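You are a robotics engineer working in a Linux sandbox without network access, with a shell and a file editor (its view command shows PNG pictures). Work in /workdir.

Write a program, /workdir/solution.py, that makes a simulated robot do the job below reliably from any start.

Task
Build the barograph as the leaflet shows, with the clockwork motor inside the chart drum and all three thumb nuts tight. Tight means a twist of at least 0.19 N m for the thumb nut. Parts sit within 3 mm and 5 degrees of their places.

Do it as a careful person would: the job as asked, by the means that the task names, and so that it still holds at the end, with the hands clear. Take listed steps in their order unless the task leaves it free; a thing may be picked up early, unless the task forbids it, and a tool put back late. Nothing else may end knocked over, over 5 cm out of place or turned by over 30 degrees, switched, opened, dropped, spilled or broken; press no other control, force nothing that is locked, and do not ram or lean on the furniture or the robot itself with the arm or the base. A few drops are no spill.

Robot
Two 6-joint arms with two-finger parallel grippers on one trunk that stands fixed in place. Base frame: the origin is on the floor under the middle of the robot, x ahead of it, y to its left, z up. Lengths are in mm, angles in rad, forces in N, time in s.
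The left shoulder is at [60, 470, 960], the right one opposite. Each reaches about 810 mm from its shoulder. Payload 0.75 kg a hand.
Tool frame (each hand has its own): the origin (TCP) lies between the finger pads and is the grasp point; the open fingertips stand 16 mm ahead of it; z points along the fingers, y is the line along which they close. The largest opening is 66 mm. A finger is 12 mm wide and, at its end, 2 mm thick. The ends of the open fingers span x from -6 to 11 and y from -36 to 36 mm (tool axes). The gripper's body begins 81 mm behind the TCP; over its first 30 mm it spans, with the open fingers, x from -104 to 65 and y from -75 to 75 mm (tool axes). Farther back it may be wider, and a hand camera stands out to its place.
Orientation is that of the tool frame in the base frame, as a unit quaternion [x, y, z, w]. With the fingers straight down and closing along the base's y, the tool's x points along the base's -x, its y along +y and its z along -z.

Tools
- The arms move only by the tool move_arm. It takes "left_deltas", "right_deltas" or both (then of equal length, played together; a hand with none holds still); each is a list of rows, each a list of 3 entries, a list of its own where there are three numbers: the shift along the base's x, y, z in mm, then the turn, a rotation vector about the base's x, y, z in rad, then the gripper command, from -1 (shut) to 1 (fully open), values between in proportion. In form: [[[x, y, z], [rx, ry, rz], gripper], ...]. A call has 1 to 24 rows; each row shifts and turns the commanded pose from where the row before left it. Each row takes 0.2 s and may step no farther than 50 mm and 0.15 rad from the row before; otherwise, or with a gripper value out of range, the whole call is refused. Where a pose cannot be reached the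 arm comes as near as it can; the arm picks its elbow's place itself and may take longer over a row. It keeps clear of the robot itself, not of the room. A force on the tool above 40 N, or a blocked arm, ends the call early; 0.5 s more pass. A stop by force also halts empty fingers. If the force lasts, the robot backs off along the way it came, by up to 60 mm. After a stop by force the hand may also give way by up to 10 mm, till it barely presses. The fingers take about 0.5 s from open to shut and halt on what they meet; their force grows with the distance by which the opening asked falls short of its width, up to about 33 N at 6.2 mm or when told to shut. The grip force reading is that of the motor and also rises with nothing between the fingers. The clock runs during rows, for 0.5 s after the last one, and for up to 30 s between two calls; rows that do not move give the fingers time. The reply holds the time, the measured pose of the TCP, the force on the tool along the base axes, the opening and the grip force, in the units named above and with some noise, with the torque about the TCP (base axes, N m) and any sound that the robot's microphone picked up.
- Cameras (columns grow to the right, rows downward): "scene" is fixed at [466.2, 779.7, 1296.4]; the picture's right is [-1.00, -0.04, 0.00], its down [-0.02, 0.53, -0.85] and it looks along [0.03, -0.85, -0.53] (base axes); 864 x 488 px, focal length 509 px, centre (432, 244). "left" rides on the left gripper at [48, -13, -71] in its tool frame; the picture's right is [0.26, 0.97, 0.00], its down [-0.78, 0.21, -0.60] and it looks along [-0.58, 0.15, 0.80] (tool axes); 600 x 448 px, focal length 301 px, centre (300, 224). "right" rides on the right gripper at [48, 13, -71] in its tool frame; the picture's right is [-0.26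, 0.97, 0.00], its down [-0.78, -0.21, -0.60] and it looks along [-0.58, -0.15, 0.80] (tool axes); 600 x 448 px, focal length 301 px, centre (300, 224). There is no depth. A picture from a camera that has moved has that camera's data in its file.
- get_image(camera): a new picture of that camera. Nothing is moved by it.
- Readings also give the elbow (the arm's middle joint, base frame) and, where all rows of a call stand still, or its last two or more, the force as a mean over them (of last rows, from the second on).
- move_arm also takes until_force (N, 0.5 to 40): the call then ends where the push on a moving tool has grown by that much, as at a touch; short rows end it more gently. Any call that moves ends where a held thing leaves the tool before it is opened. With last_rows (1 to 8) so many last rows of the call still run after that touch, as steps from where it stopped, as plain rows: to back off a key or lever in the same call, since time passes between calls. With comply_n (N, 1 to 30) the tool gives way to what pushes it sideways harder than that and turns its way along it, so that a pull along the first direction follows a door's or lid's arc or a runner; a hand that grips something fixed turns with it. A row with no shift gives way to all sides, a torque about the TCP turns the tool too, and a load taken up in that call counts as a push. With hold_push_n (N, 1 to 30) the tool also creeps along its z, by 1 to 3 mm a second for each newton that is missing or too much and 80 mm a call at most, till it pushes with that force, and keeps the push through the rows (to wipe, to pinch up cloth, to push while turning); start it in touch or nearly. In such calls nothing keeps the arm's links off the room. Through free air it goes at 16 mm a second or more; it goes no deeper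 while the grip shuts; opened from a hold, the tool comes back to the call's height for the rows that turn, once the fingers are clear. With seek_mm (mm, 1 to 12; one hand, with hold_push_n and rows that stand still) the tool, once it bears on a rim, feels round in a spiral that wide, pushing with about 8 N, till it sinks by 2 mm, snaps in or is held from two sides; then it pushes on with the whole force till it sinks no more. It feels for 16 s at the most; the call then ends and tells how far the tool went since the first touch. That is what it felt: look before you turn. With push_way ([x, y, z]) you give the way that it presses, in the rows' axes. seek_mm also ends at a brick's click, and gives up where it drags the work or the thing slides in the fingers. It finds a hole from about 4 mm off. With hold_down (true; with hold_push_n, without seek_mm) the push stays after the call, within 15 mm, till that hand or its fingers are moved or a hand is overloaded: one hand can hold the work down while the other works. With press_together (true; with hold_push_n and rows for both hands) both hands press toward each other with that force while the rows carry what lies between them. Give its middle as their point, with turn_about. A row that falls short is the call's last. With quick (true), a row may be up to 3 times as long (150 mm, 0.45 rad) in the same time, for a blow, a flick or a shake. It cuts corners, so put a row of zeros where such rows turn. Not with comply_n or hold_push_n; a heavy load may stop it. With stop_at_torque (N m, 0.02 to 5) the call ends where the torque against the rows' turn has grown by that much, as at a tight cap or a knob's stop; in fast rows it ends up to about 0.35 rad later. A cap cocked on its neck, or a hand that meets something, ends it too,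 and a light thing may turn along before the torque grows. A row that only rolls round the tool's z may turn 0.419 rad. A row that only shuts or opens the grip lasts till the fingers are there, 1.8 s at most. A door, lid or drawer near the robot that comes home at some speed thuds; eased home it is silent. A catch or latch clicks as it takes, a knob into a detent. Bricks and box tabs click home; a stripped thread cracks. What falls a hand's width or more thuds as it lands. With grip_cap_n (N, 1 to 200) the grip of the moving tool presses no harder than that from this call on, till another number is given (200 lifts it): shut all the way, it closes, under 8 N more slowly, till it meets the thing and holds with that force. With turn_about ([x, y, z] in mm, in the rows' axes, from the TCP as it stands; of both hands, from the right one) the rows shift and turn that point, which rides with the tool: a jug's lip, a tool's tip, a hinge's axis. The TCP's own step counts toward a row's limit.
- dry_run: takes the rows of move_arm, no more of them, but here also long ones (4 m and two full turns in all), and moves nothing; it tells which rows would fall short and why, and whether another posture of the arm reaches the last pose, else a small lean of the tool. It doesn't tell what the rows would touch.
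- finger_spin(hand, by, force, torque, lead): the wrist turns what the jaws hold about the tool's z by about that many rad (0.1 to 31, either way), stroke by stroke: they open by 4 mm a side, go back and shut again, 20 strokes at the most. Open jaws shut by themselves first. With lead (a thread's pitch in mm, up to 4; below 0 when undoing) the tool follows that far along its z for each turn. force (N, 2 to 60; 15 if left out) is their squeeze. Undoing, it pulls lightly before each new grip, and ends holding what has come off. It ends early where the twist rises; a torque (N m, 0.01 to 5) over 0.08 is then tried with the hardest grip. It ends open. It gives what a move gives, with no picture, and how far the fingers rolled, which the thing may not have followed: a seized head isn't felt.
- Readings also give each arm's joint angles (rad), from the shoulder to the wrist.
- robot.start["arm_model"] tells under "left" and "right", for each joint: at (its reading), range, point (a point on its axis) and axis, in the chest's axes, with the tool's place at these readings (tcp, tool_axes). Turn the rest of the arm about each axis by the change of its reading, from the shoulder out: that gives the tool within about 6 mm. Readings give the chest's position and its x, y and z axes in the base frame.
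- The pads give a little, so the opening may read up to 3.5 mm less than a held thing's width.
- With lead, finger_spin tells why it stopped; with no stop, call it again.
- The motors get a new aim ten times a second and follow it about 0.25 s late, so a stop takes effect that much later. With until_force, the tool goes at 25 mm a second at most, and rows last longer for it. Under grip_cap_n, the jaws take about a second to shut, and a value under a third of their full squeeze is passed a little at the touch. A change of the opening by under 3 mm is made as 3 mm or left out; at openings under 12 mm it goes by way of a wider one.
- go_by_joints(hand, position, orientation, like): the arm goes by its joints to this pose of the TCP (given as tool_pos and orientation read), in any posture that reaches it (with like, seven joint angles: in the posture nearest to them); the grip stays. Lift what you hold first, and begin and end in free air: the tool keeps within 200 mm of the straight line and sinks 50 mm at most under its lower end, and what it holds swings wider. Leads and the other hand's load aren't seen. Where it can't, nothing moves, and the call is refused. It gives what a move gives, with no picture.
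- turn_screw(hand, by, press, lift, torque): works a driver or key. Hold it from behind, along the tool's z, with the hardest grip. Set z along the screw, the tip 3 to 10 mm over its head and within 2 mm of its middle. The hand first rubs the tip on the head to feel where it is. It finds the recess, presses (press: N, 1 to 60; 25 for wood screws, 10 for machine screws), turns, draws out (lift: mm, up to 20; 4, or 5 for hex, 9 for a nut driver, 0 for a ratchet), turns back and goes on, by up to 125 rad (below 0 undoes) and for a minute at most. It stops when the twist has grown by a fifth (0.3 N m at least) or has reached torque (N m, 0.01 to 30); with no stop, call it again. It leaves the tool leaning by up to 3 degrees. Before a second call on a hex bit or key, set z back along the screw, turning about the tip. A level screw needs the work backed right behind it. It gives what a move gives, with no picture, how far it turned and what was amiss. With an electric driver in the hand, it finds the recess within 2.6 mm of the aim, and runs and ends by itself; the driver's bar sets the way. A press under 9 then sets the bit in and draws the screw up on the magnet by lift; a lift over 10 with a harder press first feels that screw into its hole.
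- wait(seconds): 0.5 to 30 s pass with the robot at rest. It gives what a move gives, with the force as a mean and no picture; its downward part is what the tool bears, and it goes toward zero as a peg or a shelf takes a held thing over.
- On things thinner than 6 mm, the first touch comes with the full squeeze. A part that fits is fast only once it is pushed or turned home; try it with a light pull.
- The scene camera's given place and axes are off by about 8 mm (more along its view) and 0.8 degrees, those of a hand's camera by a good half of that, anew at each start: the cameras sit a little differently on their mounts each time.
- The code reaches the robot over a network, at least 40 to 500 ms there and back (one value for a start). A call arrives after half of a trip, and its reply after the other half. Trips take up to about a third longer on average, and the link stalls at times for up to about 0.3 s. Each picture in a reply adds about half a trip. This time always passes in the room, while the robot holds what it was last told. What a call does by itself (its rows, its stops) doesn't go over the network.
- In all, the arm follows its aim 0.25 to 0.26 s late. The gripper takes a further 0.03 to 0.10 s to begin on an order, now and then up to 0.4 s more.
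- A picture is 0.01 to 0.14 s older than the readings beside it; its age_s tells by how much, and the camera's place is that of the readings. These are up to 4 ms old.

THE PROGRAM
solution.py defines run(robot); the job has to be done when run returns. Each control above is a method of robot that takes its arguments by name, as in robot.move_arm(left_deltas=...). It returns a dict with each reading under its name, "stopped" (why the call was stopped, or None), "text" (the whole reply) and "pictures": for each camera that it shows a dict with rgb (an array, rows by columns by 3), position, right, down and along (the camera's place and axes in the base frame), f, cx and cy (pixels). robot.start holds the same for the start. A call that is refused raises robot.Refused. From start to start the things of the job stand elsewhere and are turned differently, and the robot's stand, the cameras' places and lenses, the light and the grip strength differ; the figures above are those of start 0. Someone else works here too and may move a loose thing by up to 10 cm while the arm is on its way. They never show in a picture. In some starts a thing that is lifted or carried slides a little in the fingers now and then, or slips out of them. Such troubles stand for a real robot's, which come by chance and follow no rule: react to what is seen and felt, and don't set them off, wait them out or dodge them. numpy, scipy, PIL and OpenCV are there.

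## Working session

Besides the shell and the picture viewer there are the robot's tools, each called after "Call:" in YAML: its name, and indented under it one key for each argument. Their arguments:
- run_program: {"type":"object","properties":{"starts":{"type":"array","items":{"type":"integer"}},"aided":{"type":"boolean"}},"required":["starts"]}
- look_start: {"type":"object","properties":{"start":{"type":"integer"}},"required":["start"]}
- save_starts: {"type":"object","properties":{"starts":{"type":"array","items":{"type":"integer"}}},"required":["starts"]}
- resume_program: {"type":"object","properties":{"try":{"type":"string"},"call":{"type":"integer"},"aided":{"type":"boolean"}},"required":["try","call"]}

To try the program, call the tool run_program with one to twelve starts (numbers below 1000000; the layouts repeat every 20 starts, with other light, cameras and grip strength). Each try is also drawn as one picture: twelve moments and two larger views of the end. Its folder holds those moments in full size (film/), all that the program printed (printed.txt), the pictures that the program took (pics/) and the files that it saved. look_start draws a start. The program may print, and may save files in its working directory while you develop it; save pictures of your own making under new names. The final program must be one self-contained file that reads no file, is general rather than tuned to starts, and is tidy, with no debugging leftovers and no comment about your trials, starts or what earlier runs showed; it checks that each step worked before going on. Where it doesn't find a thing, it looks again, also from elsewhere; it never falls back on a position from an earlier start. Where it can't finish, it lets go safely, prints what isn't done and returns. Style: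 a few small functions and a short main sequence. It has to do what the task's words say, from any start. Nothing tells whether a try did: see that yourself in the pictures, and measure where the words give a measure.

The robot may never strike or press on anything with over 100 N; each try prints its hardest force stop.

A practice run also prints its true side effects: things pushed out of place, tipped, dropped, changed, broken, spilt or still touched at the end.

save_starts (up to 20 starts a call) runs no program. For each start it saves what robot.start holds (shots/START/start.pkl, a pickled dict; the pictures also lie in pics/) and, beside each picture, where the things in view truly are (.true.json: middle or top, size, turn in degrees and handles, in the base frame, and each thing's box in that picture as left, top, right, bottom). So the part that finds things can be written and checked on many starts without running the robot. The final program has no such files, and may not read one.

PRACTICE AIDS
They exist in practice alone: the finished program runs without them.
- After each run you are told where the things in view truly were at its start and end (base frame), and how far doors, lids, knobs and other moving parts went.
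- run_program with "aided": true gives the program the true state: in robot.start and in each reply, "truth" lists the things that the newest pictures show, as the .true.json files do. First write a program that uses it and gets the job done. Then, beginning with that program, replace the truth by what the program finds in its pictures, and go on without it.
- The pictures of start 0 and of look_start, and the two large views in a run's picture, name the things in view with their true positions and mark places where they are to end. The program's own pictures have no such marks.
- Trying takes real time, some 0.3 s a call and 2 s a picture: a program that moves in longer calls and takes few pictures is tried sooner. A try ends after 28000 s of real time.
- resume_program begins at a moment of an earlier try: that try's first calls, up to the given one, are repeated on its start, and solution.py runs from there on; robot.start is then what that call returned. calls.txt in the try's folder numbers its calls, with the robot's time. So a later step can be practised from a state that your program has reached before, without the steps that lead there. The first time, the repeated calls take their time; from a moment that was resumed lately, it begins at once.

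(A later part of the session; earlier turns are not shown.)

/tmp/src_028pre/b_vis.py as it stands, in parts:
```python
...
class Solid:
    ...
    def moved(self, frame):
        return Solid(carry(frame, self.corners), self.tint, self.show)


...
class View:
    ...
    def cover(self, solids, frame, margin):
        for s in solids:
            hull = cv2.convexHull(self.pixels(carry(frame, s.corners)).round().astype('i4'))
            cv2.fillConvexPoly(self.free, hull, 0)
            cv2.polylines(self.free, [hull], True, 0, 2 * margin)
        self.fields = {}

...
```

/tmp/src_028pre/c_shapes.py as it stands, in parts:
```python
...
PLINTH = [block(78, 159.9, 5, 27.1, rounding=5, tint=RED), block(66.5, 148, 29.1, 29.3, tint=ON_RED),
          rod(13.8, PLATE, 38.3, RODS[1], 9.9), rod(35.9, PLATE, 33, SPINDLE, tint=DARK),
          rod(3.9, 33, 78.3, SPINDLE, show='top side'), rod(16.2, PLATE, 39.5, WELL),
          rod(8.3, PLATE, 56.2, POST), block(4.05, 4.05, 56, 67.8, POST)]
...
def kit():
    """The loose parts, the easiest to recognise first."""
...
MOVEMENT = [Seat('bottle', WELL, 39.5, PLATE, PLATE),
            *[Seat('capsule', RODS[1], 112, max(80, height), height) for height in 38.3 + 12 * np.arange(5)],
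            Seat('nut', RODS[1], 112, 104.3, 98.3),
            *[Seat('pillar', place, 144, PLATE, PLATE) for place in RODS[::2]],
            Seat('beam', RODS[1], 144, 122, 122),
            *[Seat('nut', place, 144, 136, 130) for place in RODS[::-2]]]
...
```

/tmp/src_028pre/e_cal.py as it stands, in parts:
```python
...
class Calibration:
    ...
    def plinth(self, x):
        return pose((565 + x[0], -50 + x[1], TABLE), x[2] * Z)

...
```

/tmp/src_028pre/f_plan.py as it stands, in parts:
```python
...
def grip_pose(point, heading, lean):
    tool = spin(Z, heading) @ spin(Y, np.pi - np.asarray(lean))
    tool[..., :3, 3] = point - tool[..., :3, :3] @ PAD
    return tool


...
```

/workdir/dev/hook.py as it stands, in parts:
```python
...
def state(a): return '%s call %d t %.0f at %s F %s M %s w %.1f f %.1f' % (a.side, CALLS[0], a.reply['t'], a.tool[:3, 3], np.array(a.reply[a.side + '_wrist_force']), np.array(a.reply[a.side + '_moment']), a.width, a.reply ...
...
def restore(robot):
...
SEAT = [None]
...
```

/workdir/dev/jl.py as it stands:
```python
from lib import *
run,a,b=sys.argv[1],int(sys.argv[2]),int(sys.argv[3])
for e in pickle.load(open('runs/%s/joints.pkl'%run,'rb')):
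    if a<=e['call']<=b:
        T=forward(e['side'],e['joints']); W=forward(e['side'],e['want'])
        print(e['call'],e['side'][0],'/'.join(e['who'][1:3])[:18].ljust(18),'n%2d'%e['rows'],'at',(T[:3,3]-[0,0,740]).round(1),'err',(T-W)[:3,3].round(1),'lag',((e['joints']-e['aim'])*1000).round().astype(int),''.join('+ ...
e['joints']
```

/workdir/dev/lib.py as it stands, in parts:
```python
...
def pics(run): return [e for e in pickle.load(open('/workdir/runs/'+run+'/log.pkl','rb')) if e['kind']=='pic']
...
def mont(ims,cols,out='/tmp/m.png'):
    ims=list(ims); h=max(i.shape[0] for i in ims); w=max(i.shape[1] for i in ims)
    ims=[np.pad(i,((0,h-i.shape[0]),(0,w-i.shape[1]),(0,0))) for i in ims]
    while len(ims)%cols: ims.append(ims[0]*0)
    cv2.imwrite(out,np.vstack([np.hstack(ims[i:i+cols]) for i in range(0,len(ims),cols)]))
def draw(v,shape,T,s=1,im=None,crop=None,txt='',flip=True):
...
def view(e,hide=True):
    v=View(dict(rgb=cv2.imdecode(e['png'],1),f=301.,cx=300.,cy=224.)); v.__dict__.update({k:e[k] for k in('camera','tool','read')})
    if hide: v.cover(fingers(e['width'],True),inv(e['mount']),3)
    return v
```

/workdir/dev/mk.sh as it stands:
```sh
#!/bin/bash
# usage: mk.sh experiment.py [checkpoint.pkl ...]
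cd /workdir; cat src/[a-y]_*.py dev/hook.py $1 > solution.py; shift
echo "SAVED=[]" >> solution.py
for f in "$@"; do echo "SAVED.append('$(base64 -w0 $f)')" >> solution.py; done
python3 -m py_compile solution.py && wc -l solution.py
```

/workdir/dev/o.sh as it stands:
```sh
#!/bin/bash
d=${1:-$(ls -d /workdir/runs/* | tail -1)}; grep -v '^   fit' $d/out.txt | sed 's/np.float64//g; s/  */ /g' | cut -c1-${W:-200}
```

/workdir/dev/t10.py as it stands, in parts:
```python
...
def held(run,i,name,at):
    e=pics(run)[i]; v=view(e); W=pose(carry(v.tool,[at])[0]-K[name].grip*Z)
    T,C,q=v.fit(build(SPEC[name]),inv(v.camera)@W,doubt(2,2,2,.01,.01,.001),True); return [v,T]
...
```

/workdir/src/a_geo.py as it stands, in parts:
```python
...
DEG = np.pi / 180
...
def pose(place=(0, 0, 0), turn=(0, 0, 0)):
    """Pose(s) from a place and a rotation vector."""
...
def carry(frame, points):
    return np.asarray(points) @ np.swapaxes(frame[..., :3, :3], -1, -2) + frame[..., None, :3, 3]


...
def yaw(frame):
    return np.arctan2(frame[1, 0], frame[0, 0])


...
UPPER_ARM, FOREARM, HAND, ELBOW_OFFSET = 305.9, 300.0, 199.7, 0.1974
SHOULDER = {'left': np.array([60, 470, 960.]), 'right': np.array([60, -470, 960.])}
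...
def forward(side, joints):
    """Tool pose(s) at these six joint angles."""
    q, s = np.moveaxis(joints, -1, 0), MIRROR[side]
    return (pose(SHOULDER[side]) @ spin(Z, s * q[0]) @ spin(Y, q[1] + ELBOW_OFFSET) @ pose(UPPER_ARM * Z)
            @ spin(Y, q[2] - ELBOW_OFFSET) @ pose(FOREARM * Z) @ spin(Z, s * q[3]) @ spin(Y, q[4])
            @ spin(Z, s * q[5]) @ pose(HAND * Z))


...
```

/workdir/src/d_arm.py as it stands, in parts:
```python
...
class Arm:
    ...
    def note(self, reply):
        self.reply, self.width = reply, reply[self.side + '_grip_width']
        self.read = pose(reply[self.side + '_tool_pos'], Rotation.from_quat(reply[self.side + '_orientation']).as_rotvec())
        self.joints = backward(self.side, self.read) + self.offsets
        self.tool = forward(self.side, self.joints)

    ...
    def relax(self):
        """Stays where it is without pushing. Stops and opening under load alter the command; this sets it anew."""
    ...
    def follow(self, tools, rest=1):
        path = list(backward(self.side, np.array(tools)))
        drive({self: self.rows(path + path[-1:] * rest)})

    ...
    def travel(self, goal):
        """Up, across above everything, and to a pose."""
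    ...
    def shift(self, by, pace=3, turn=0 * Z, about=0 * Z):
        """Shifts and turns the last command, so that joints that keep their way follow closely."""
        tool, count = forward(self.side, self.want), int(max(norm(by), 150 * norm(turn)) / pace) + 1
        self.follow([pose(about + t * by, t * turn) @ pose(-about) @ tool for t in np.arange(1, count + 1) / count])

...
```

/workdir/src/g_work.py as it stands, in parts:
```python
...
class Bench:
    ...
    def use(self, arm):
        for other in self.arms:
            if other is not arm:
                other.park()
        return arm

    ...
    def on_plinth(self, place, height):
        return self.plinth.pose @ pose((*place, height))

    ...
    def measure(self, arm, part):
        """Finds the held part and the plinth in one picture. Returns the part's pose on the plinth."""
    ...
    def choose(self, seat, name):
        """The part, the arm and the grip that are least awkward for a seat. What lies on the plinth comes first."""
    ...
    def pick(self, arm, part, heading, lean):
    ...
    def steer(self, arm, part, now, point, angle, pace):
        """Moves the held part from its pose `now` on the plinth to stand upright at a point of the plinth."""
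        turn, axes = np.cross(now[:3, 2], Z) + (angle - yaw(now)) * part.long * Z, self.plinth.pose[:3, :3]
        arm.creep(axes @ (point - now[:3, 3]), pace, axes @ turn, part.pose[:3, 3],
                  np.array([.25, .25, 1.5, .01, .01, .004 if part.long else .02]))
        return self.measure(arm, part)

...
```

```bash
cd /workdir; cat > dev/x12.py <<'EOF'
def over(b, arm, part, seat, lean, heading):
    mouth = np.r_[seat.place, seat.entry + 2]; SEAT[0] = seat
    outward = (b.on_plinth(seat.place, 0)[:3, 3] - SHOULDER[arm.side]) * [1, 1, 0]
    slant = Z + 0.25 * np.cross(Z, outward) / norm(outward)
    tool = grip_pose(0, heading, lean)
    tool[:3, 3] = carry(b.plinth.pose, [mouth + 36 * slant])[0] - tool[:3, :3] @ arm.held[:3, 3]
    arm.travel(tool)
    return mouth, slant, b.measure(arm, part)
def main(robot):
    b, seats = restore(robot); seat = seats[0]
    _, arm, part, lean, ph, sh = b.choose(seat, seat.part)
    b.pick(b.use(arm), part, ph, lean)
    mouth, slant, now = over(b, arm, part, seat, lean, sh)
    for trial in range(6):
        off = 2 * np.array([np.cos(trial * 2.4), np.sin(trial * 2.4), 0])
        for up in (22, 12, 4):
            if now[2, 3] - mouth[2] > up + 1.5: now = b.steer(arm, part, now, mouth + off + up * slant, 0, 2.5)
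        t = arm.reply['t']
        reply = robot.move_arm(**{arm.side + '_deltas': [[[0, 0, 0], [0, 0, 0], -1]] * 3}, hold_push_n=(3, 6)[trial % 2], seek_mm=4, push_way=[0, 0, -1])
        arm.note(reply); print('SEEK', state(arm), 'took %.1f' % (reply['t'] - t), [l for l in reply['text'].split('\n') if not re.match('(left|right|chest|t:)', l)])
        now = b.measure(arm, part)
        arm.relax()
        arm.shift((mouth[2] + 30 - now[2, 3]) * Z, 4)
        now = b.measure(arm, part)
EOF
dev/mk.sh dev/x12.py runs/028_start11/cp_01.pkl
```

```text
1245 solution.py
```

Call:
resume_program:
  try: "028_start11"
  call: 159
  aided: true

```text
start 11: the program ran to its end; ended at 606 s after 78 calls; force stops 0; side effects: bg capsule4 is still touched; bg plinth is still touched; picture: runs/031_start11/film.png
truly, at the start (base frame, mm): aneroid capsule middle [443.0, 157.0, 754.0], turned -85.0 degrees; aneroid capsule middle [436.0, 227.0, 754.0], turned -85.0 degrees; aneroid capsule middle [518.0, 164.0, 754.0], turned -85.0 degrees; aneroid capsule middle [511.0, 234.0, 754.0], turned -85.0 degrees; aneroid capsule middle [505.0, 303.0, 754.0], turned -85.0 degrees; brass pillar middle [608.0, -377.0, 794.0], turned -93.0 degrees; brass pillar middle [604.0, -437.0, 794.0], turned -93.0 degrees; cross beam middle [464.0, -435.0, 760.0], turned -93.0 degrees; clockwork motor middle [622.0, 174.0, 772.0], turned -85.0 degrees; chart drum middle [612.0, 283.0, 796.0], turned -85.0 degrees; pen arm middle [530.0, -453.0, 770.0], turned -93.0 degrees; ink bottle middle [396.0, -501.0, 771.0], turned -93.0 degrees; thumb nut middle [403.0, -366.0, 755.0], turned -93.0 degrees; thumb nut middle [400.0, -426.0, 755.0], turned -93.0 degrees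; thumb nut middle [430.0, 299.0, 755.0], turned -85.0 degrees; barograph drum board middle [532.0, 231.0, 752.0], turned -85.0 degrees
truly, at the end (base frame, mm): aneroid capsule middle [443.0, 157.0, 754.0], turned -85.0 degrees; aneroid capsule middle [436.0, 227.0, 754.0], turned -85.0 degrees; aneroid capsule middle [518.0, 164.0, 754.0], turned -85.0 degrees; aneroid capsule middle [511.0, 234.0, 754.0], turned -85.0 degrees; aneroid capsule middle [439.0, -114.0, 818.0], turned -88.0 degrees; brass pillar middle [607.0, -378.0, 794.0], turned -93.0 degrees; brass pillar middle [604.0, -438.0, 794.0], turned -93.0 degrees; cross beam middle [464.0, -434.0, 760.0], turned -93.0 degrees; clockwork motor middle [622.0, 174.0, 772.0], turned -85.0 degrees; chart drum middle [612.0, 283.0, 796.0], turned -85.0 degrees; pen arm middle [530.0, -453.0, 770.0], turned -93.0 degrees; ink bottle middle [460.0, -218.0, 793.0], turned 56.0 degrees; thumb nut middle [403.0, -366.0, 755.0], turned -93.0 degrees; thumb nut middle [399.0, -426.0, 755.0], turned -93.0 degrees; thumb nut middle [430.0, 299.0, 755.0], turned -85.0 degrees; barograph plinth middle [420.0, -88.0, 812.0], turned -92.0 degrees
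```

```bash
cd /workdir; W=600 dev/o.sh | sed 's/held \[.*//' 
```

```text
== capsule (20, -25) left cost 9.2 lean 42 h -82 -75 call 159
 picked left call 171 t 393 at [501.1 307.99 799.93] F [ 6.4 -1.4 -6.6] M [ 0.13 -0.2 0.2 ] w 50.8 f 33.4 
 m 2 [ 6.68 6.95 34.53] tilt [-0.07 0.01] 
 m 3 [ 3.92 5.71 17.41] tilt [ 0.58 -0.81] 
 m 4 [ 5.72 -0.98 16.35] tilt [-0.7 0.39] 
 m 5 [3. 1.41 5.52] tilt [-0.04 0.08] 
 STOPPED 182 stopped in row 3 (left hand): it sank and bears again, or is held from two sides; the commanded pose is now the measured one
 TEXT 182 the left tool went since the first touch: [-4.8, 0.5, -46.7]
 TEXT 182 stopped in row 3 (left hand): it sank and bears again, or is held from two sides; the commanded pose is now the measured one
SEEK left call 182 t 428 at [ 442.14 -118.59 825.24] F [ 3.1 -3.7 -1.3] M [ 0.03 -0.09 0. ] w 50.8 f 33.1 took 14.7 ['the left tool went since the first touch: [-4.8, 0.5, -46.7]', 'stopped in row 3 (left hand): it sank and bears again, or is held from two sides; the commanded pose is now the measured one']
 m 6 [ 0.22 -0.49 -45.51] tilt [-0.82 1.09] 
 m 7 [-0.69 -0.16 25.01] tilt [-0.76 0.32] 
 m 8 [ 1.76 2.93 15.87] tilt [-0.04 -0.17] 
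 m 9 [-0.38 2.3 7.32] tilt [0.09 0.27] 
 STOPPED 191 stopped in row 3 (left hand): it sank and bears again, or is held from two sides; the commanded pose is now the measured one
SEEK left call 191 t 463 at [ 440.87 -115.36 824.23] F [-5.9 5.9 -1.2] M [-0.23 -0.1 0.05] w 50.8 f 33.1 took 19.3 ['the left tool went since the first touch: [-1.4, 2.2, -1.5]', 'stopped in row 3 (left hand): it sank and bears again, or is held from two sides; the commanded pose is now the measured one']
 m 10 [ -0.17 0.29 -46.89] tilt [0.62 0.29] 
 m 11 [ 1.08 1.07 24.75] tilt [0.45 0.31] 
 m 12 [ 1.98 -1.33 18.25] tilt [-0.06 0.07] 
 m 13 [ 1.83 -2.61 8.76] tilt [-0.45 -0.18] 
 STOPPED 200 stopped in row 3 (left hand): it sank and bears again, or is held from two sides; the commanded pose is now the measured one
SEEK left call 200 t 493 at [ 441.06 -115.95 823.29] F [-2. 4. 3.7] M [ 0.02 -0.07 0.05] w 50.5 f 31.7 took 13.5 ['the left tool went since the first touch: [-2.9, 3.4, -48.3]', 'stopped in row 3 (left hand): it sank and bears again, or is held from two sides; the commanded pose is now the measured one']
 m 14 [ 0.49 -0.35 -46.59] tilt [-0.06 -0.3 ] 
 m 15 [-0. 0.19 25.63] tilt [ 0.06 -0.79] 
 m 16 [ 5.83 4.76 23.9 ] tilt [ 0.25 -0.02] 
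 m 17 [ 4.27 4.04 15.27] tilt [-0.43 1.1 ] 
 m 18 [1.33 1.82 7.63] tilt [ 0.07 -0.3 ] 
 STOPPED 211 stopped in row 3 (left hand): it sank and bears again, or is held from two sides; the commanded pose is now the measured one
SEEK left call 211 t 522 at [ 441.3 -115.76 824.63] F [-2. 3.8 5.3] M [-0.04 -0.03 0.02] w 50.5 f 31.8 took 10.0 ['the left tool went since the first touch: [-2.8, 0.7, -45.7]', 'stopped in row 3 (left hand): it sank and bears again, or is held from two sides; the commanded pose is now the measured one']
 m 19 [ 0.6 -0.3 -44.89] tilt [-0.17 -0.91] 
 m 20 [ 0.37 -0.51 26.13] tilt [-0.55 0.23] 
 m 21 [ 2.49 2.01 28.03] tilt [-0.24 -0.54] 
 m 22 [ 2.17 1.65 12.36] tilt [-0.05 -0.12] 
 m 23 [-1.63 1.29 4.72] tilt [-0.05 -0.21] 
SEEK left call 222 t 568 at [ 441.17 -115.39 825.43] F [-13.2 8.5 7.5] M [ 0.15 -0.36 0.25] w 49.5 f 27.8 took 26.7 ['the left tool went since the first touch: [0.7, -0.6, 0.6]']
 m 24 [ 0.24 0.06 -43.78] tilt [-1.06 0.91] 
 m 25 [-0.57 -0.07 27.11] tilt [-0.97 0.34] 
 m 26 [ 6.63 2.97 24.44] tilt [0.02 0.14] 
 m 27 [ 5.15 -0.53 15.03] tilt [-0.21 0.09] 
 m 28 [1.75 0.77 3.31] tilt [-0.1 -0.34] 
 STOPPED 233 stopped in row 3 (left hand): it sank and bears again, or is held from two sides; the commanded pose is now the measured one
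SEEK left call 233 t 597 at [ 442.5 -116.99 822.9 ] F [-4.5 7. 3.7] M [-0.25 0.04 -0.1 ] w 49.2 f 28.1 took 9.8 ['the left tool went since the first touch: [1.0, -0.6, -32.3]', 'stopped in row 3 (left hand): it sank and bears again, or is held from two sides; the commanded pose is now the measured one']
 m 29 [ 0.54 -0.14 -46.54] tilt [ 0.62 -2.3 ] 
 STOPPED 236 stopped in row 19 (left hand): the arm was blocked (hand on something outside); the commanded pose is now the measured one
 TEXT 236 stops so far: 1
 TEXT 236 stopped in row 19 (left hand): the arm was blocked (hand on something outside); the commanded pose is now the measured one
Traceback (most recent call last):
 File "solution.py", line 1207, in run
 try: main(Spy(robot))
 ~~~~^^^^^^^^^^^^
 File "solution.py", line 1242, in main
 arm.shift((mouth[2] + 30 - now[2, 3]) * Z, 4)
 ~~~~~~~~~^^^^^^^^^^^^^^^^^^^^^^^^^^^^^^^^^^^^
 File "solution.py", line 433, in shift
 self.follow([pose(about + t * by, t * turn) @ pose(-about) @ tool for t in np.arange(1, count + 1) / count])
 ~~~~~~~~~~~^^^^^^^^^^^^^^^^^^^^^^^^^^^^^^^^^^^^^^^^^^^^^^^^^^^^^^^^^^^^^^^^^^^^^^^^^^^^^^^^^^^^^^^^^^^^^^^^^
 File "solution.py", line 400, in follow
 drive({self: self.rows(path + path[-1:] * rest)})
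 ~~~~~^^^^^^^^^^^^^^^^^^^^^^^^^^^^^^^^^^^^^^^^^^^^
 File "solution.py", line 1183, in drive
 try: _drive(rows)
 ~~~~~~^^^^^^
 File "solution.py", line 510, in drive
 raise Trouble(reply['stopped'])
<run_path>.Trouble: stopped in row 19 (left hand): the arm was blocked (hand on something outside); the commanded pose is now the measured one
real 392 s cpu 33 s calls 237 pics 30
```

```bash
cd /workdir; python3 dev/jl.py 031_start11 222 237; ls runs/031_start11 runs/031_start11/film; tail -8 runs/031_start11/calls.txt | cut -c1-400
```

```text
225 l shift/main         n20 at [ 440.5 -115.8  156.8] err [-0.7 -0.4 -4.4] lag [-1 59  9 -1  0 -5] +---++ F [ 2 -2 -5] w 49.5
227 l shift/creep        n 5 at [ 447.5 -112.6  154.1] err [-0.9  1.1 -4. ] lag [ 3  5 24 -4 -8 -1] -+-+++ F [-12  17   0] w 49.5
229 l shift/creep        n 6 at [ 446.1 -116.   144.5] err [ 0.1  0.1 -3.2] lag [-1  8  3 -5 -2  6] ++++-- F [ 2 -4  3] w 49.5
231 l creep/steer        n 5 at [ 442.5 -115.   133.1] err [-1.   0.9 -5.6] lag [  0   5  15  -7 -10   2] ++++-- F [ 4 -5  3] w 49.5
237 l shift/main         n21 at [ 440.  -107.3   89.7] err [0. 0. 0.] lag [ 0 28  6  0  1  0] +---++ F [-2  5  4] w 49.2
runs/031_start11:
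calls.txt
film
film.png
fit0012.jpg
fit0024.jpg
fit0036.jpg
fit0048.jpg
fit0060.jpg
fit0072.jpg
fit0084.jpg
fit0096.jpg
fit0108.jpg
fit0120.jpg
fit0132.jpg
fit0144.jpg
fit0156.jpg
fit0168.jpg
joints.pkl
log.pkl
out.txt
pics
printed.txt
solution.py

runs/031_start11/film:
00_0s.png
01_26s.png
02_51s.png
03_74s.png
04_100s.png
05_129s.png
06_172s.png
07_247s.png
08_312s.png
09_389s.png
10_493s.png
11_606s.png
230 584.1 s get_image
231 587.4 s move_arm
232 587.9 s get_image
233 597.2 s move_arm
234 597.8 s get_image
235 600.2 s go_by_joints
236 605.0 s move_arm
237 606.2 s go_by_joints
```

View /workdir/runs/031_start11/film.png

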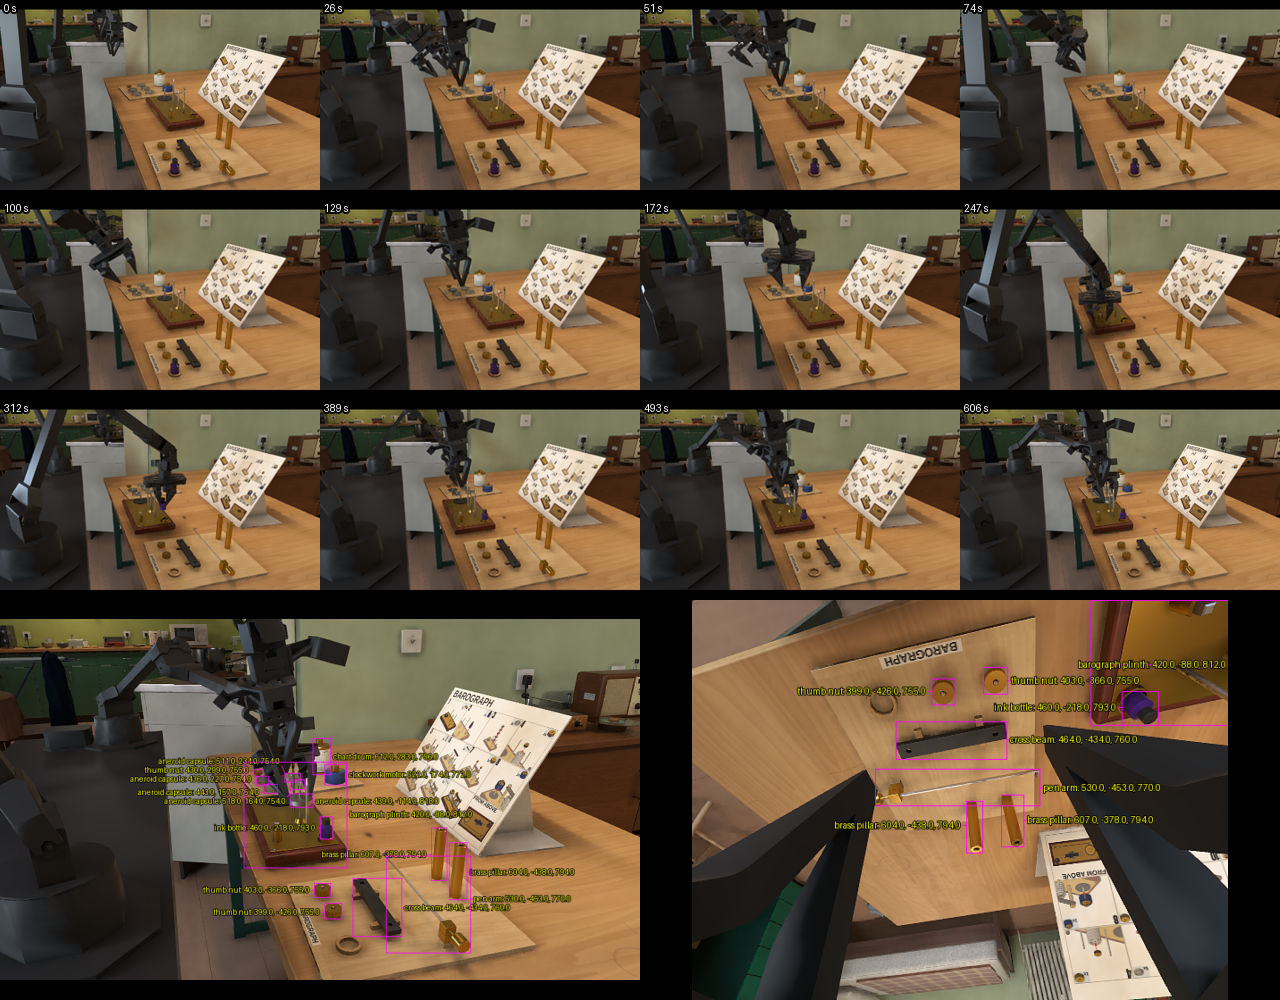

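```bash
cd /workdir; cat > dev/x13.py <<'EOF'
def over(b, arm, part, seat, lean, heading):
    mouth = np.r_[seat.place, seat.entry + 2]; SEAT[0] = seat
    outward = (b.on_plinth(seat.place, 0)[:3, 3] - SHOULDER[arm.side]) * [1, 1, 0]
    slant = Z + 0.25 * np.cross(Z, outward) / norm(outward)
    tool = grip_pose(0, heading, lean)
    tool[:3, 3] = carry(b.plinth.pose, [mouth + 36 * slant])[0] - tool[:3, :3] @ arm.held[:3, 3]
    arm.travel(tool)
    return mouth, slant, b.measure(arm, part)
def feel(self, down, ahead, wag, twist=0):
    tool, t = forward(self.side, self.want), np.arange(1, 23) / 22
    swings = np.c_[wag / HAND * np.sin(7 * np.pi * t), ahead / HAND / tool[2, 2] * t, twist * np.sin(4 * np.pi * t)]
    tools = tool @ pose(-HAND * Z, swings) @ pose(HAND * Z)
    tools[:, 2, 3] = tool[2, 3] - down * t
    self.follow(tools)
def main(robot):
    b, seats = restore(robot); seat = seats[0]
    _, arm, part, lean, ph, sh = b.choose(seat, seat.part)
    b.pick(b.use(arm), part, ph, lean)
    mouth, slant, now = over(b, arm, part, seat, lean, sh)
    fw = np.array([np.cos(sh), np.sin(sh), 0]); ac = np.cross(Z, fw)
    for trial in range(10):
        off = -2 * fw + (-1.5, 1.5, 0)[trial % 3] * ac
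        for up in (22, 12, 4, 1):
            if now[2, 3] - mouth[2] > up + 1.5: now = b.steer(arm, part, now, mouth + off + up * slant, 0, 2.5)
        def show(n): d = now[:3, 3] - (*seat.place, seat.entry); print('>>', n, np.array([d @ fw, d @ ac, d[2]]), 'F', arm.reply[arm.side + '_wrist_force'], 'plinth', b.plinth.pose[:2, 3], ''.join('+' if r else '-' for r in arm.rising))
        show('hover')
        arm.shift(min(0, seat.entry - 3 - now[2, 3]) * Z, 1.5); now = b.measure(arm, part); show('touch')
        feel(arm, 4, 5, 4); now = b.measure(arm, part); show('swept')
        if now[2, 3] > seat.entry - 3:
            arm.shift(-4 * Z, 1.5); now = b.measure(arm, part); show('press')
        arm.shift((mouth[2] + 26 - now[2, 3] + 5) * Z, 4)
        now = b.measure(arm, part)
EOF
dev/mk.sh dev/x13.py runs/028_start11/cp_01.pkl
```

```text
1253 solution.py
```

Call:
resume_program:
  try: "028_start11"
  call: 159
  aided: true

```text
start 11: the program ran to its end; ended at 711 s after 148 calls; force stops 0; side effects: bg capsule4 is still touched; picture: runs/032_start11/film.png
truly, at the start (base frame, mm): aneroid capsule middle [443.0, 157.0, 754.0], turned -85.0 degrees; aneroid capsule middle [436.0, 227.0, 754.0], turned -85.0 degrees; aneroid capsule middle [518.0, 164.0, 754.0], turned -85.0 degrees; aneroid capsule middle [511.0, 234.0, 754.0], turned -85.0 degrees; aneroid capsule middle [505.0, 303.0, 754.0], turned -85.0 degrees; brass pillar middle [608.0, -377.0, 794.0], turned -93.0 degrees; brass pillar middle [604.0, -437.0, 794.0], turned -93.0 degrees; cross beam middle [464.0, -435.0, 760.0], turned -93.0 degrees; clockwork motor middle [622.0, 174.0, 772.0], turned -85.0 degrees; chart drum middle [612.0, 283.0, 796.0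], turned -85.0 degrees; pen arm middle [530.0, -453.0, 770.0], turned -93.0 degrees; ink bottle middle [396.0, -501.0, 771.0], turned -93.0 degrees; thumb nut middle [403.0, -366.0, 755.0], turned -93.0 degrees; thumb nut middle [400.0, -426.0, 755.0], turned -93.0 degrees; thumb nut middle [430.0, 299.0, 755.0], turned -85.0 degrees; barograph drum board middle [532.0, 231.0, 752.0], turned -85.0 degrees
truly, at the end (base frame, mm): aneroid capsule middle [443.0, 157.0, 754.0], turned -85.0 degrees; aneroid capsule middle [436.0, 227.0, 754.0], turned -85.0 degrees; aneroid capsule middle [518.0, 164.0, 754.0], turned -85.0 degrees; aneroid capsule middle [511.0, 234.0, 754.0], turned -85.0 degrees; aneroid capsule middle [443.0, -126.0, 890.0], turned -82.0 degrees; brass pillar middle [607.0, -378.0, 794.0], turned -93.0 degrees; brass pillar middle [604.0, -438.0, 794.0], turned -93.0 degrees; cross beam middle [464.0, -434.0, 760.0], turned -93.0 degrees; clockwork motor middle [622.0, 174.0, 772.0], turned -85.0 degrees; chart drum middle [612.0, 283.0, 796.0], turned -85.0 degrees; pen arm middle [530.0, -453.0, 770.0], turned -93.0 degrees; ink bottle middle [465.0, -227.0, 793.0], turned 56.0 degrees; thumb nut middle [403.0, -366.0, 755.0], turned -93.0 degrees; thumb nut middle [399.0, -426.0, 755.0], turned -93.0 degrees; thumb nut middle [430.0, 299.0, 755.0], turned -85.0 degrees; barograph plinth middle [422.0, -98.0, 812.0], turned -91.0 degrees
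```

```bash
cd /workdir; W=600 dev/o.sh | grep -v '^ m' 
```

```text
== capsule (20, -25) left cost 9.2 lean 42 h -82 -75 call 159
 picked left call 171 t 393 at [501.94 308.45 800.49] F [ 8.9 -0.4 -7.9] M [ 0.12 -0.2 0.19] w 50.8 f 33.0 held [10.41 0. 17.23] from [504.26 304.74 748.15]
>> hover [-3.1 -2.06 1.73] F [-3.0, 4.6, 1.7] plinth [424.5 -97.7] ++++--
>> touch [-1.92 -1.67 0.64] F [0.7, -1.7, 3.0] plinth [424.62 -97.64] ++++--
>> swept [ 0.74 0.04 -9.9 ] F [2.2, -0.4, 4.5] plinth [424.48 -97.8 ] +++--+
>> hover [-2.26 1.44 2.89] F [-11.7, 16.1, -0.3] plinth [424.61 -97.82] ++--++
>> touch [-1.6 0.36 0.05] F [-5.3, 6.8, 3.9] plinth [424.61 -97.53] ++++--
>> swept [ 0.7 0.25 -7.82] F [-1.0, 3.5, 6.5] plinth [424.61 -97.71] +++--+
>> hover [-2.22 -0.82 1.55] F [3.1, -4.3, 3.1] plinth [424.38 -97.43] ++++--
>> touch [-2.04 -0.49 0.46] F [2.8, -3.5, 4.1] plinth [424.5 -97.93] ++++--
>> swept [ 0.85 0.04 -7.76] F [-4.3, 6.7, 4.1] plinth [424.57 -97.61] +++--+
>> hover [-2.24 -1.31 0.96] F [1.7, -4.2, 2.7] plinth [424.54 -97.53] ++++--
>> touch [-1.44 -0.96 0.09] F [2.8, -3.7, 4.1] plinth [424.66 -97.82] ++++--
>> swept [ 0.84 -0. -7.55] F [-2.6, 6.9, 4.3] plinth [424.59 -97.98] +++--+
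>> hover [-1.55 1.38 3.07] F [2.1, -2.5, 3.9] plinth [424.39 -97.82] ++++--
>> touch [-0.69 1.02 -0.46] F [2.7, -3.1, 4.6] plinth [424.49 -97.81] ++++--
>> swept [ 0.54 0.32 -11.1 ] F [1.0, 0.5, 5.6] plinth [424.78 -97.68] +++--+
>> hover [-2.98 1.48 3.31] F [-4.8, 8.0, 2.1] plinth [424.76 -97.7 ] ++++--
>> touch [-1.98 0.32 0.47] F [1.8, -0.1, 3.6] plinth [424.63 -97.6 ] ++++--
>> swept [ 0.69 0.21 -8.48] F [-1.2, 4.9, 5.5] plinth [424.63 -97.76] +++--+
>> hover [-2.85 -2.12 3.51] F [-10.0, 13.7, 0.9] plinth [424.64 -97.93] ++--++
>> touch [-1.02 -2.64 0.8 ] F [1.7, -0.5, 7.0] plinth [424.65 -97.68] ++++--
>> swept [ 0.34 -0.51 -11.82] F [-6.7, 11.0, 2.0] plinth [424.5 -97.62] +++--+
>> hover [-3.83 1.99 0.97] F [-9.1, 13.1, 3.2] plinth [424.83 -97.81] ++++--
>> touch [-2.87 1.45 0.88] F [-5.0, 7.3, 6.6] plinth [424.74 -97.81] ++++--
>> swept [ 0.76 0.24 -9.74] F [-6.0, 9.2, 4.5] plinth [424.74 -97.89] +++--+
>> hover [-1.94 0.18 4.95] F [1.9, -2.8, 3.6] plinth [424.63 -97.86] ++++--
>> touch [-0.89 0.22 -0.59] F [-0.2, 0.1, 3.1] plinth [424.37 -97.81] ++++--
>> swept [ 0.85 0.09 -12.34] F [-1.6, 5.3, 5.4] plinth [424.71 -97.68] +++--+
>> hover [-3.42 0.41 4.31] F [3.0, -3.2, 3.5] plinth [424.69 -97.9 ] -+++--
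>> touch [-2.61 1.15 0.9 ] F [-0.6, -0.4, 4.6] plinth [424.45 -97.8 ] -+++--
>> swept [ 0.38 0.32 -8.22] F [-1.9, 4.9, 3.5] plinth [424.4 -97.92] -++--+
real 567 s cpu 75 s calls 307 pics 69
```

```bash
cd /workdir; python3 - <<'EOF'
s=open('dev/x13.py').read()
s=s[:s.index('    for trial in range(10)')]+'''    for trial in range(10):
        off = -2 * fw + (-1., 1., 0)[trial % 3] * ac; ang = (0, 1, -1, 0)[trial % 4] * DEG
        for up in (22, 12, 4, 1):
            if now[2, 3] - mouth[2] > up + 1.5: now = b.steer(arm, part, now, mouth + off + up * slant, ang, 2.5)
        def show(n):
            d = carry(now, [(0, 58, 0), (0, -58, 0)]) - (*seat.place, seat.entry); d = d[np.argsort(d[:, 1])] + [(0, 58, 0), (0, -58, 0)]
            print('>>', n, d.ravel().round(1), 'F', arm.reply[arm.side + '_wrist_force'], 'plinth', b.plinth.pose[:2, 3], ''.join('+' if r else '-' for r in arm.rising), 'tilt %.1f' % np.degrees(np.arcsin((inv(arm.tool) @ part.pose)[2, 1])), SHARES[-6:])
        show('hover')
        arm.shift(min(0, seat.entry - 2 - now[2, 3]) * Z, 1.5); now = b.measure(arm, part); show('touch')
        feel(arm, 3, 5, 3, 0.04); now = b.measure(arm, part); show('swept')
        arm.shift((mouth[2] + 26 - now[2, 3] + 5) * Z, 4)
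        now = b.measure(arm, part)
'''
open('dev/x14.py','w').write(s)
EOF
dev/mk.sh dev/x14.py runs/028_start8/cp_09.pkl
```

```text
1253 solution.py
```

Call:
resume_program:
  try: "028_start8"
  call: 718
  aided: true

```text
start 8: the program ran to its end; ended at 1411 s after 146 calls; force stops 0; side effects: bg beam is still touched; picture: runs/033_start8/film.png
truly, at the start (base frame, mm): aneroid capsule middle [450.0, 226.0, 754.0], turned -92.0 degrees; aneroid capsule middle [453.0, 296.0, 754.0], turned -92.0 degrees; aneroid capsule middle [525.0, 223.0, 754.0], turned -92.0 degrees; aneroid capsule middle [528.0, 293.0, 754.0], turned -92.0 degrees; aneroid capsule middle [531.0, 363.0, 754.0], turned -92.0 degrees; brass pillar middle [593.0, -290.0, 794.0], turned -80.0 degrees; brass pillar middle [604.0, -349.0, 794.0], turned -80.0 degrees; cross beam middle [466.0, -377.0, 760.0], turned -80.0 degrees; clockwork motor middle [630.0, 219.0, 772.0], turned -92.0 degrees; chart drum middle [635.0, 329.0, 796.0], turned -92.0 degrees; pen arm middle [535.0, -381.0, 770.0], turned -80.0 degrees; ink bottle middle [414.0, -457.0, 771.0], turned -80.0 degrees; thumb nut middle [391.0, -324.0, 755.0], turned -80.0 degrees; thumb nut middle [401.0, -383.0, 755.0], turned -80.0 degrees; thumb nut middle [456.0, 369.0, 755.0], turned -92.0 degrees; barograph drum board middle [548.0, 287.0, 752.0], turned -92.0 degrees
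truly, at the end (base frame, mm): aneroid capsule middle [444.0, -77.0, 796.0], turned -137.0 degrees; aneroid capsule middle [443.0, -77.0, 832.0], turned -92.0 degrees; aneroid capsule middle [444.0, -77.0, 808.0], turned -134.0 degrees; aneroid capsule middle [444.0, -77.0, 820.0], turned -119.0 degrees; aneroid capsule middle [443.0, -77.0, 784.0], turned -6.0 degrees; brass pillar middle [443.0, -135.0, 816.0], turned -62.0 degrees; brass pillar middle [443.0, -18.0, 816.0], turned -52.0 degrees; cross beam middle [443.0, -80.0, 922.0], turned -90.0 degrees; clockwork motor middle [630.0, 219.0, 772.0], turned -92.0 degrees; chart drum middle [635.0, 329.0, 796.0], turned -92.0 degrees; pen arm middle [535.0, -381.0, 770.0], turned -80.0 degrees; ink bottle middle [469.0, -180.0, 793.0], turned -43.0 degrees; thumb nut middle [391.0, -324.0, 755.0], turned -80.0 degrees; thumb nut middle [443.0, -77.0, 845.0], turned -56.0 degrees; thumb nut middle [456.0, 369.0, 755.0], turned -92.0 degrees; barograph plinth middle [423.0, -52.0, 812.0], turned -90.0 degrees
```

```bash
cd /workdir; W=600 dev/o.sh | grep -v '^ m' 
```

```text
== beam (20, -25) right cost 2.3 lean 0 h 100 90 call 718
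 picked right call 729 t 1162 at [ 460.02 -373.16 798.63] F [-3. -0.8 -7.5] M [ 0.05 -0.26 0. ] w 21.2 f 29.7 held [ 2.74 0. 13.27] from [ 460.29 -375.48 751.21]
>> hover [-0.6 -3.2 3.7 -0.2 -3.2 3.2] F [5.3, 6.2, 2.9] plinth [417.73 -54.68] -++--- tilt -0.8 [0.65, 0.65, 0.6, 0.45, 0.46, 0.46]
>> touch [-0.7 -1.9 0.6 -0.5 -1.9 0.3] F [4.3, 5.2, 2.6] plinth [417.72 -55.2 ] -++--- tilt -0.7 [0.67, 0.67, 0.63, 0.45, 0.39, 0.42]
>> swept [ 2.2 1.4 -4.2 1.4 1.4 -2. ] F [2.4, 1.5, 5.5] plinth [417.79 -55.1 ] -+++++ tilt -0.7 [0.68, 0.68, 0.58, 0.45, 0.43, 0.39]
>> hover [ 0.6 -2.3 3.7 -0.6 -2.3 2.8] F [4.0, 3.2, 3.6] plinth [417.85 -54.84] -++--- tilt -0.2 [0.59, 0.57, 0.5, 0.46, 0.46, 0.49]
>> touch [ 0.5 -2.2 -1.3 -1.3 -2.2 -1.4] F [3.7, 4.2, 3.1] plinth [417.37 -55.07] -++--- tilt -0.7 [0.61, 0.61, 0.56, 0.44, 0.43, 0.41]
>> swept [ 2.3 1.3 -3.7 -0.1 1.3 -2.3] F [2.0, 1.2, 4.7] plinth [417.53 -54.76] -+++++ tilt -0.2 [0.61, 0.59, 0.54, 0.45, 0.44, 0.39]
>> hover [-2.2 -0.7 4.5 0.4 -0.8 4.2] F [-12.7, -12.7, -3.1] plinth [418.04 -55.27] -+-++- tilt -0.6 [0.7, 0.7, 0.53, 0.46, 0.47, 0.45]
>> touch [-1.6 -2.4 -1. 0.9 -2.4 -1.1] F [2.7, 4.5, 4.3] plinth [417.77 -54.91] -+++-- tilt -0.4 [0.62, 0.62, 0.56, 0.45, 0.45, 0.46]
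>> swept [ 1.8 2.7 -4.4 1.5 2.7 -2.2] F [12.2, 10.1, 13.6] plinth [417.84 -54.99] -+++++ tilt -0.2 [0.71, 0.71, 0.64, 0.46, 0.46, 0.48]
>> hover [ 1.3 -6.2 1. 1.1 -6.2 0.6] F [-8.2, -7.1, -1.1] plinth [417.49 -52.52] -+++-- tilt -0.2 [0.68, 0.68, 0.64, 0.45, 0.48, 0.45]
>> touch [ 2.2 -5.1 -1. 2.1 -5.1 -1.4] F [0.5, 0.9, 2.0] plinth [417.38 -52.66] -+++-- tilt -0.5 [0.7, 0.71, 0.64, 0.45, 0.46, 0.46]
>> swept [ 4.7 -1.2 -2.6 4.1 -1.2 -0.9] F [8.8, 7.7, 8.3] plinth [417.35 -52.9 ] -+++++ tilt -0.3 [0.69, 0.69, 0.53, 0.45, 0.44, 0.48]
>> hover [-1.1 -2.5 3.8 -1.1 -2.5 3.7] F [-10.4, -10.5, -0.6] plinth [417.53 -52.89] -+-+-- tilt -0.2 [0.68, 0.68, 0.64, 0.46, 0.44, 0.46]
>> touch [-0.2 -2.4 -0.8 -0.2 -2.4 -1. ] F [3.0, 3.4, 4.8] plinth [417.13 -53.08] -+++-- tilt -0.2 [0.68, 0.69, 0.63, 0.44, 0.39, 0.46]
>> swept [ 2.8 0.8 -3.4 1.5 0.7 -1.5] F [6.4, 6.2, 9.5] plinth [417.4 -52.78] -+++++ tilt -0.2 [0.68, 0.68, 0.62, 0.47, 0.47, 0.48]
>> hover [ 2.5 -1.6 4.7 1.2 -1.6 4.4] F [11.5, 13.0, -1.4] plinth [417.44 -52.94] --++-- tilt 0.5 [0.68, 0.71, 0.56, 0.43, 0.44, 0.44]
>> touch [ 2.9 -2.3 -2.7 1.5 -2.3 -2.1] F [4.4, 3.2, 7.3] plinth [417.39 -52.72] -+++-- tilt -0.1 [0.7, 0.7, 0.59, 0.47, 0.47, 0.44]
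>> swept [ 5.2 3.4 -6.2 -0.4 3.3 -5.6] F [3.6, 3.0, 5.6] plinth [417.49 -53.18] -+++++ tilt 1.4 [0.48, 0.21, 0.44, 0.46, 0.46, 0.46]
>> hover [-0.3 -1.9 1.3 2.2 -1.9 2.3] F [13.5, 13.7, 0.2] plinth [417.57 -53.44] --+--- tilt 1.4 [0.59, 0.59, 0.59, 0.49, 0.44, 0.49]
>> touch [-0.4 -2.1 -0.4 2.3 -2.1 0.9] F [-3.7, -3.3, 2.2] plinth [417.28 -53.34] -++--- tilt 1.4 [0.6, 0.6, 0.61, 0.51, 0.51, 0.46]
>> swept [ 2.5 1.7 -4.1 5.8 1.6 0.1] F [1.9, 0.5, 7.2] plinth [417.67 -53.52] -+++++ tilt 1.0 [0.63, 0.63, 0.58, 0.43, 0.46, 0.43]
>> hover [-2. -0.8 1.8 -1.8 -0.8 2.5] F [13.9, 14.3, 0.2] plinth [417.94 -55.93] --++-- tilt 0.9 [0.65, 0.65, 0.61, 0.44, 0.41, 0.45]
>> touch [-2. -0.8 -3. -1. -0.8 -2. ] F [4.2, 4.8, 5.4] plinth [417.74 -55.85] -+++-- tilt 0.8 [0.69, 0.69, 0.58, 0.44, 0.45, 0.47]
>> swept [ 0.9 3.3 -5.3 0.3 3.3 -1.6] F [9.9, 7.3, 12.9] plinth [418.01 -55.4 ] -+++++ tilt 1.1 [0.67, 0.67, 0.55, 0.44, 0.45, 0.47]
>> hover [-0.4 -3. 2.1 0.1 -3. 2.8] F [13.1, 13.6, 0.4] plinth [417.8 -55.18] --++-- tilt 0.9 [0.66, 0.66, 0.64, 0.43, 0.43, 0.43]
>> touch [-1.9 -1.3 -3.7 -0.4 -1.3 -3. ] F [-6.1, -6.9, 2.6] plinth [417.76 -55.77] -+++-- tilt 0.9 [0.74, 0.74, 0.53, 0.46, 0.49, 0.47]
>> swept [ 1.1 -0.9 -4.4 0.2 -0.9 -1.2] F [0.4, -1.0, 8.1] plinth [417.41 -53.37] -+++++ tilt 1.0 [0.66, 0.66, 0.58, 0.4, 0.48, 0.47]
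>> hover [ 2. -2. 2.7 -0.5 -2. 3.3] F [13.8, 14.1, -0.7] plinth [417.89 -55.51] --++-- tilt 0.9 [0.67, 0.67, 0.6, 0.41, 0.43, 0.47]
>> touch [ 1.5 -4.3 -2.8 0.1 -4.3 -2.6] F [1.6, 2.6, 3.7] plinth [417.65 -53.83] -+++-- tilt 1.0 [0.71, 0.71, 0.56, 0.41, 0.47, 0.34]
>> swept [ 3.4 0.1 -4.5 1.2 0. -2.2] F [-0.1, -1.9, 5.7] plinth [417.55 -53.48] -+++++ tilt 1.1 [0.59, 0.59, 0.56, 0.49, 0.46, 0.49]
real 615 s cpu 82 s calls 864 pics 69
```

```bash
cd /workdir; cat > dev/t.py <<'EOF'
from lib import *
L=pics('033_start8')
ims=[]
for i,e in enumerate(L):
    if 'part_pose' not in e: continue
    t={x['name']:x for x in e['truth']}
    now=inv(e['plinth'])@e['part_pose']
    b=[x for n,x in t.items() if 'beam' in n]; p=[x for n,x in t.items() if 'plinth' in n]
    if b and p and now[2,3]<150: print(i,(now[:3,3]-[20,-25,144]).round(1),'yaw %.1f'%(yaw(now)/DEG),'true',np.array(b[0]['centre'])-p[0]['centre']-[20,-25,144+4-72],b[0]['yaw'],b[0]['tilt'],p[0]['centre'],p[0]['yaw'],e['plinth'][:3,3].round(1))
shape=list(PLINTH)
for s in MOVEMENT[:9]: shape+=[x.moved(pose((*s.place,s.height))) for x in next(k for k in kit() if k.name==s.part).shape]
beam=kit()[2]
for i in (7,8):
    e=L[i]; v=view(e); C=inv(e['camera'])
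    im=draw(v,beam.shape,C@e['part_pose'],2,flip=False); v.cover(beam.shape,C@e['part_pose'],3)
    ims.append(draw(v,shape,C@e['plinth'],2,im=im))
mont(ims[:1],1)
EOF
python3 dev/t.py
```

```text
5 [-0.4 -3.2  3.5] yaw -0.2 true [-1. -7.  6.] -90.0 1 [423.0, -52.0, 812.0] -90.0 [417.7 -54.7 740.5]
6 [-0.6 -1.9  0.5] yaw -0.1 true [ 0. -7.  4.] -90.0 1 [423.0, -52.0, 812.0] -90.0 [417.7 -55.2 741. ]
7 [ 1.8  1.4 -3.1] yaw 0.4 true [ 2. -3.  0.] -90.0 0 [423.0, -52.0, 812.0] -90.0 [417.8 -55.1 741.1]
12 [ 0.  -2.3  3.3] yaw 0.6 true [ 0. -6.  6.] -89.0 1 [423.0, -52.0, 812.0] -90.0 [417.8 -54.8 740.6]
13 [-0.4 -2.2 -1.4] yaw 0.9 true [ 0. -7.  1.] -89.0 1 [423.0, -52.0, 812.0] -90.0 [417.4 -55.1 740.9]
14 [ 1.1  1.3 -3. ] yaw 1.1 true [ 1. -3.  0.] -89.0 0 [423.0, -52.0, 812.0] -90.0 [417.5 -54.8 740.7]
18 [-0.9 -0.8  4.3] yaw -1.3 true [-1. -6.  8.] -91.0 1 [423.0, -52.0, 812.0] -90.0 [418.  -55.3 741.3]
19 [-0.4 -2.4 -1.1] yaw -1.2 true [-1. -6.  1.] -91.0 1 [423.0, -52.0, 812.0] -90.0 [417.8 -54.9 740.5]
20 [ 1.6  2.7 -3.3] yaw 0.1 true [ 2. -2.  0.] -90.0 0 [423.0, -52.0, 812.0] -90.0 [417.8 -55.  741.1]
24 [ 1.2 -6.2  0.8] yaw 0.1 true [ 1. -8.  3.] -90.0 1 [423.0, -52.0, 812.0] -90.0 [417.5 -52.5 740.1]
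25 [ 2.1 -5.1 -1.2] yaw 0.0 true [ 2. -8.  1.] -90.0 1 [423.0, -52.0, 812.0] -90.0 [417.4 -52.7 740. ]
26 [ 4.4 -1.2 -1.8] yaw 0.3 true [ 4. -4.  0.] -90.0 0 [423.0, -52.0, 812.0] -90.0 [417.3 -52.9 739.8]
30 [-1.1 -2.5  3.7] yaw 0.0 true [-1. -5.  6.] -90.0 1 [423.0, -52.0, 812.0] -90.0 [417.5 -52.9 740.3]
31 [-0.2 -2.4 -0.9] yaw 0.0 true [-1. -5.  1.] -90.0 1 [423.0, -52.0, 812.0] -90.0 [417.1 -53.1 740.3]
32 [ 2.1  0.7 -2.4] yaw 0.7 true [ 2. -3.  0.] -90.0 0 [423.0, -52.0, 812.0] -90.0 [417.4 -52.8 740.6]
37 [ 1.8 -1.6  4.5] yaw 0.7 true [ 1. -4.  7.] -89.0 1 [423.0, -52.0, 812.0] -90.0 [417.4 -52.9 740.3]
38 [ 2.2 -2.3 -2.4] yaw 0.7 true [ 2. -6.  0.] -89.0 0 [423.0, -52.0, 812.0] -90.0 [417.4 -52.7 740.1]
39 [ 2.4  3.3 -5.9] yaw 2.8 true [ 2.  0. -3.] -89.0 3 [423.0, -52.0, 812.0] -90.0 [417.5 -53.2 740.3]
43 [ 0.2 -1.5  5.7] yaw -1.5 true [ 0. -5.  8.] -93.0 4 [423.0, -52.0, 812.0] -90.0 [417.4 -53.4 740.2]
44 [ 0.9 -1.9  1.8] yaw -1.2 true [ 0. -5.  4.] -92.0 3 [423.0, -52.0, 812.0] -90.0 [417.6 -53.4 740.3]
45 [ 0.9 -2.1  0.2] yaw -1.3 true [ 0. -6.  3.] -92.0 2 [423.0, -52.0, 812.0] -90.0 [417.3 -53.3 740.2]
46 [ 4.2  1.7 -2. ] yaw -1.7 true [ 4. -2.  0.] -92.0 0 [423.0, -52.0, 812.0] -90.0 [417.7 -53.5 739.9]
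51 [-1.9 -0.8  2.2] yaw -0.1 true [-2. -6.  5.] -91.0 2 [423.0, -52.0, 812.0] -90.0 [417.9 -55.9 741.2]
52 [-1.5 -0.8 -2.5] yaw -0.5 true [-2. -7.  1.] -91.0 1 [423.0, -52.0, 812.0] -90.0 [417.7 -55.9 741.1]
53 [ 0.6  3.3 -3.4] yaw 0.3 true [ 0. -2.  0.] -90.0 0 [423.0, -52.0, 812.0] -90.0 [418.  -55.4 741.4]
58 [-0.1 -3.   2.5] yaw -0.3 true [ 0. -8.  6.] -91.0 2 [423.0, -52.0, 812.0] -90.0 [417.8 -55.2 741.1]
59 [-1.2 -1.3 -3.4] yaw -0.8 true [-1. -7.  0.] -91.0 0 [423.0, -52.0, 812.0] -90.0 [417.8 -55.8 740.9]
60 [ 0.6 -0.9 -2.8] yaw 0.5 true [ 0. -5.  0.] -90.0 0 [423.0, -52.0, 812.0] -90.0 [417.4 -53.4 740.5]
65 [ 0.8 -2.   3. ] yaw 1.2 true [ 1. -7.  6.] -89.0 1 [423.0, -52.0, 812.0] -90.0 [417.9 -55.5 741.3]
66 [ 0.8 -4.3 -2.7] yaw 0.7 true [ 0. -8.  1.] -89.0 1 [423.0, -52.0, 812.0] -90.0 [417.7 -53.8 740.7]
67 [ 2.3  0.  -3.4] yaw 1.1 true [ 2. -4.  0.] -89.0 0 [423.0, -52.0, 812.0] -90.0 [417.5 -53.5 740.4]
```

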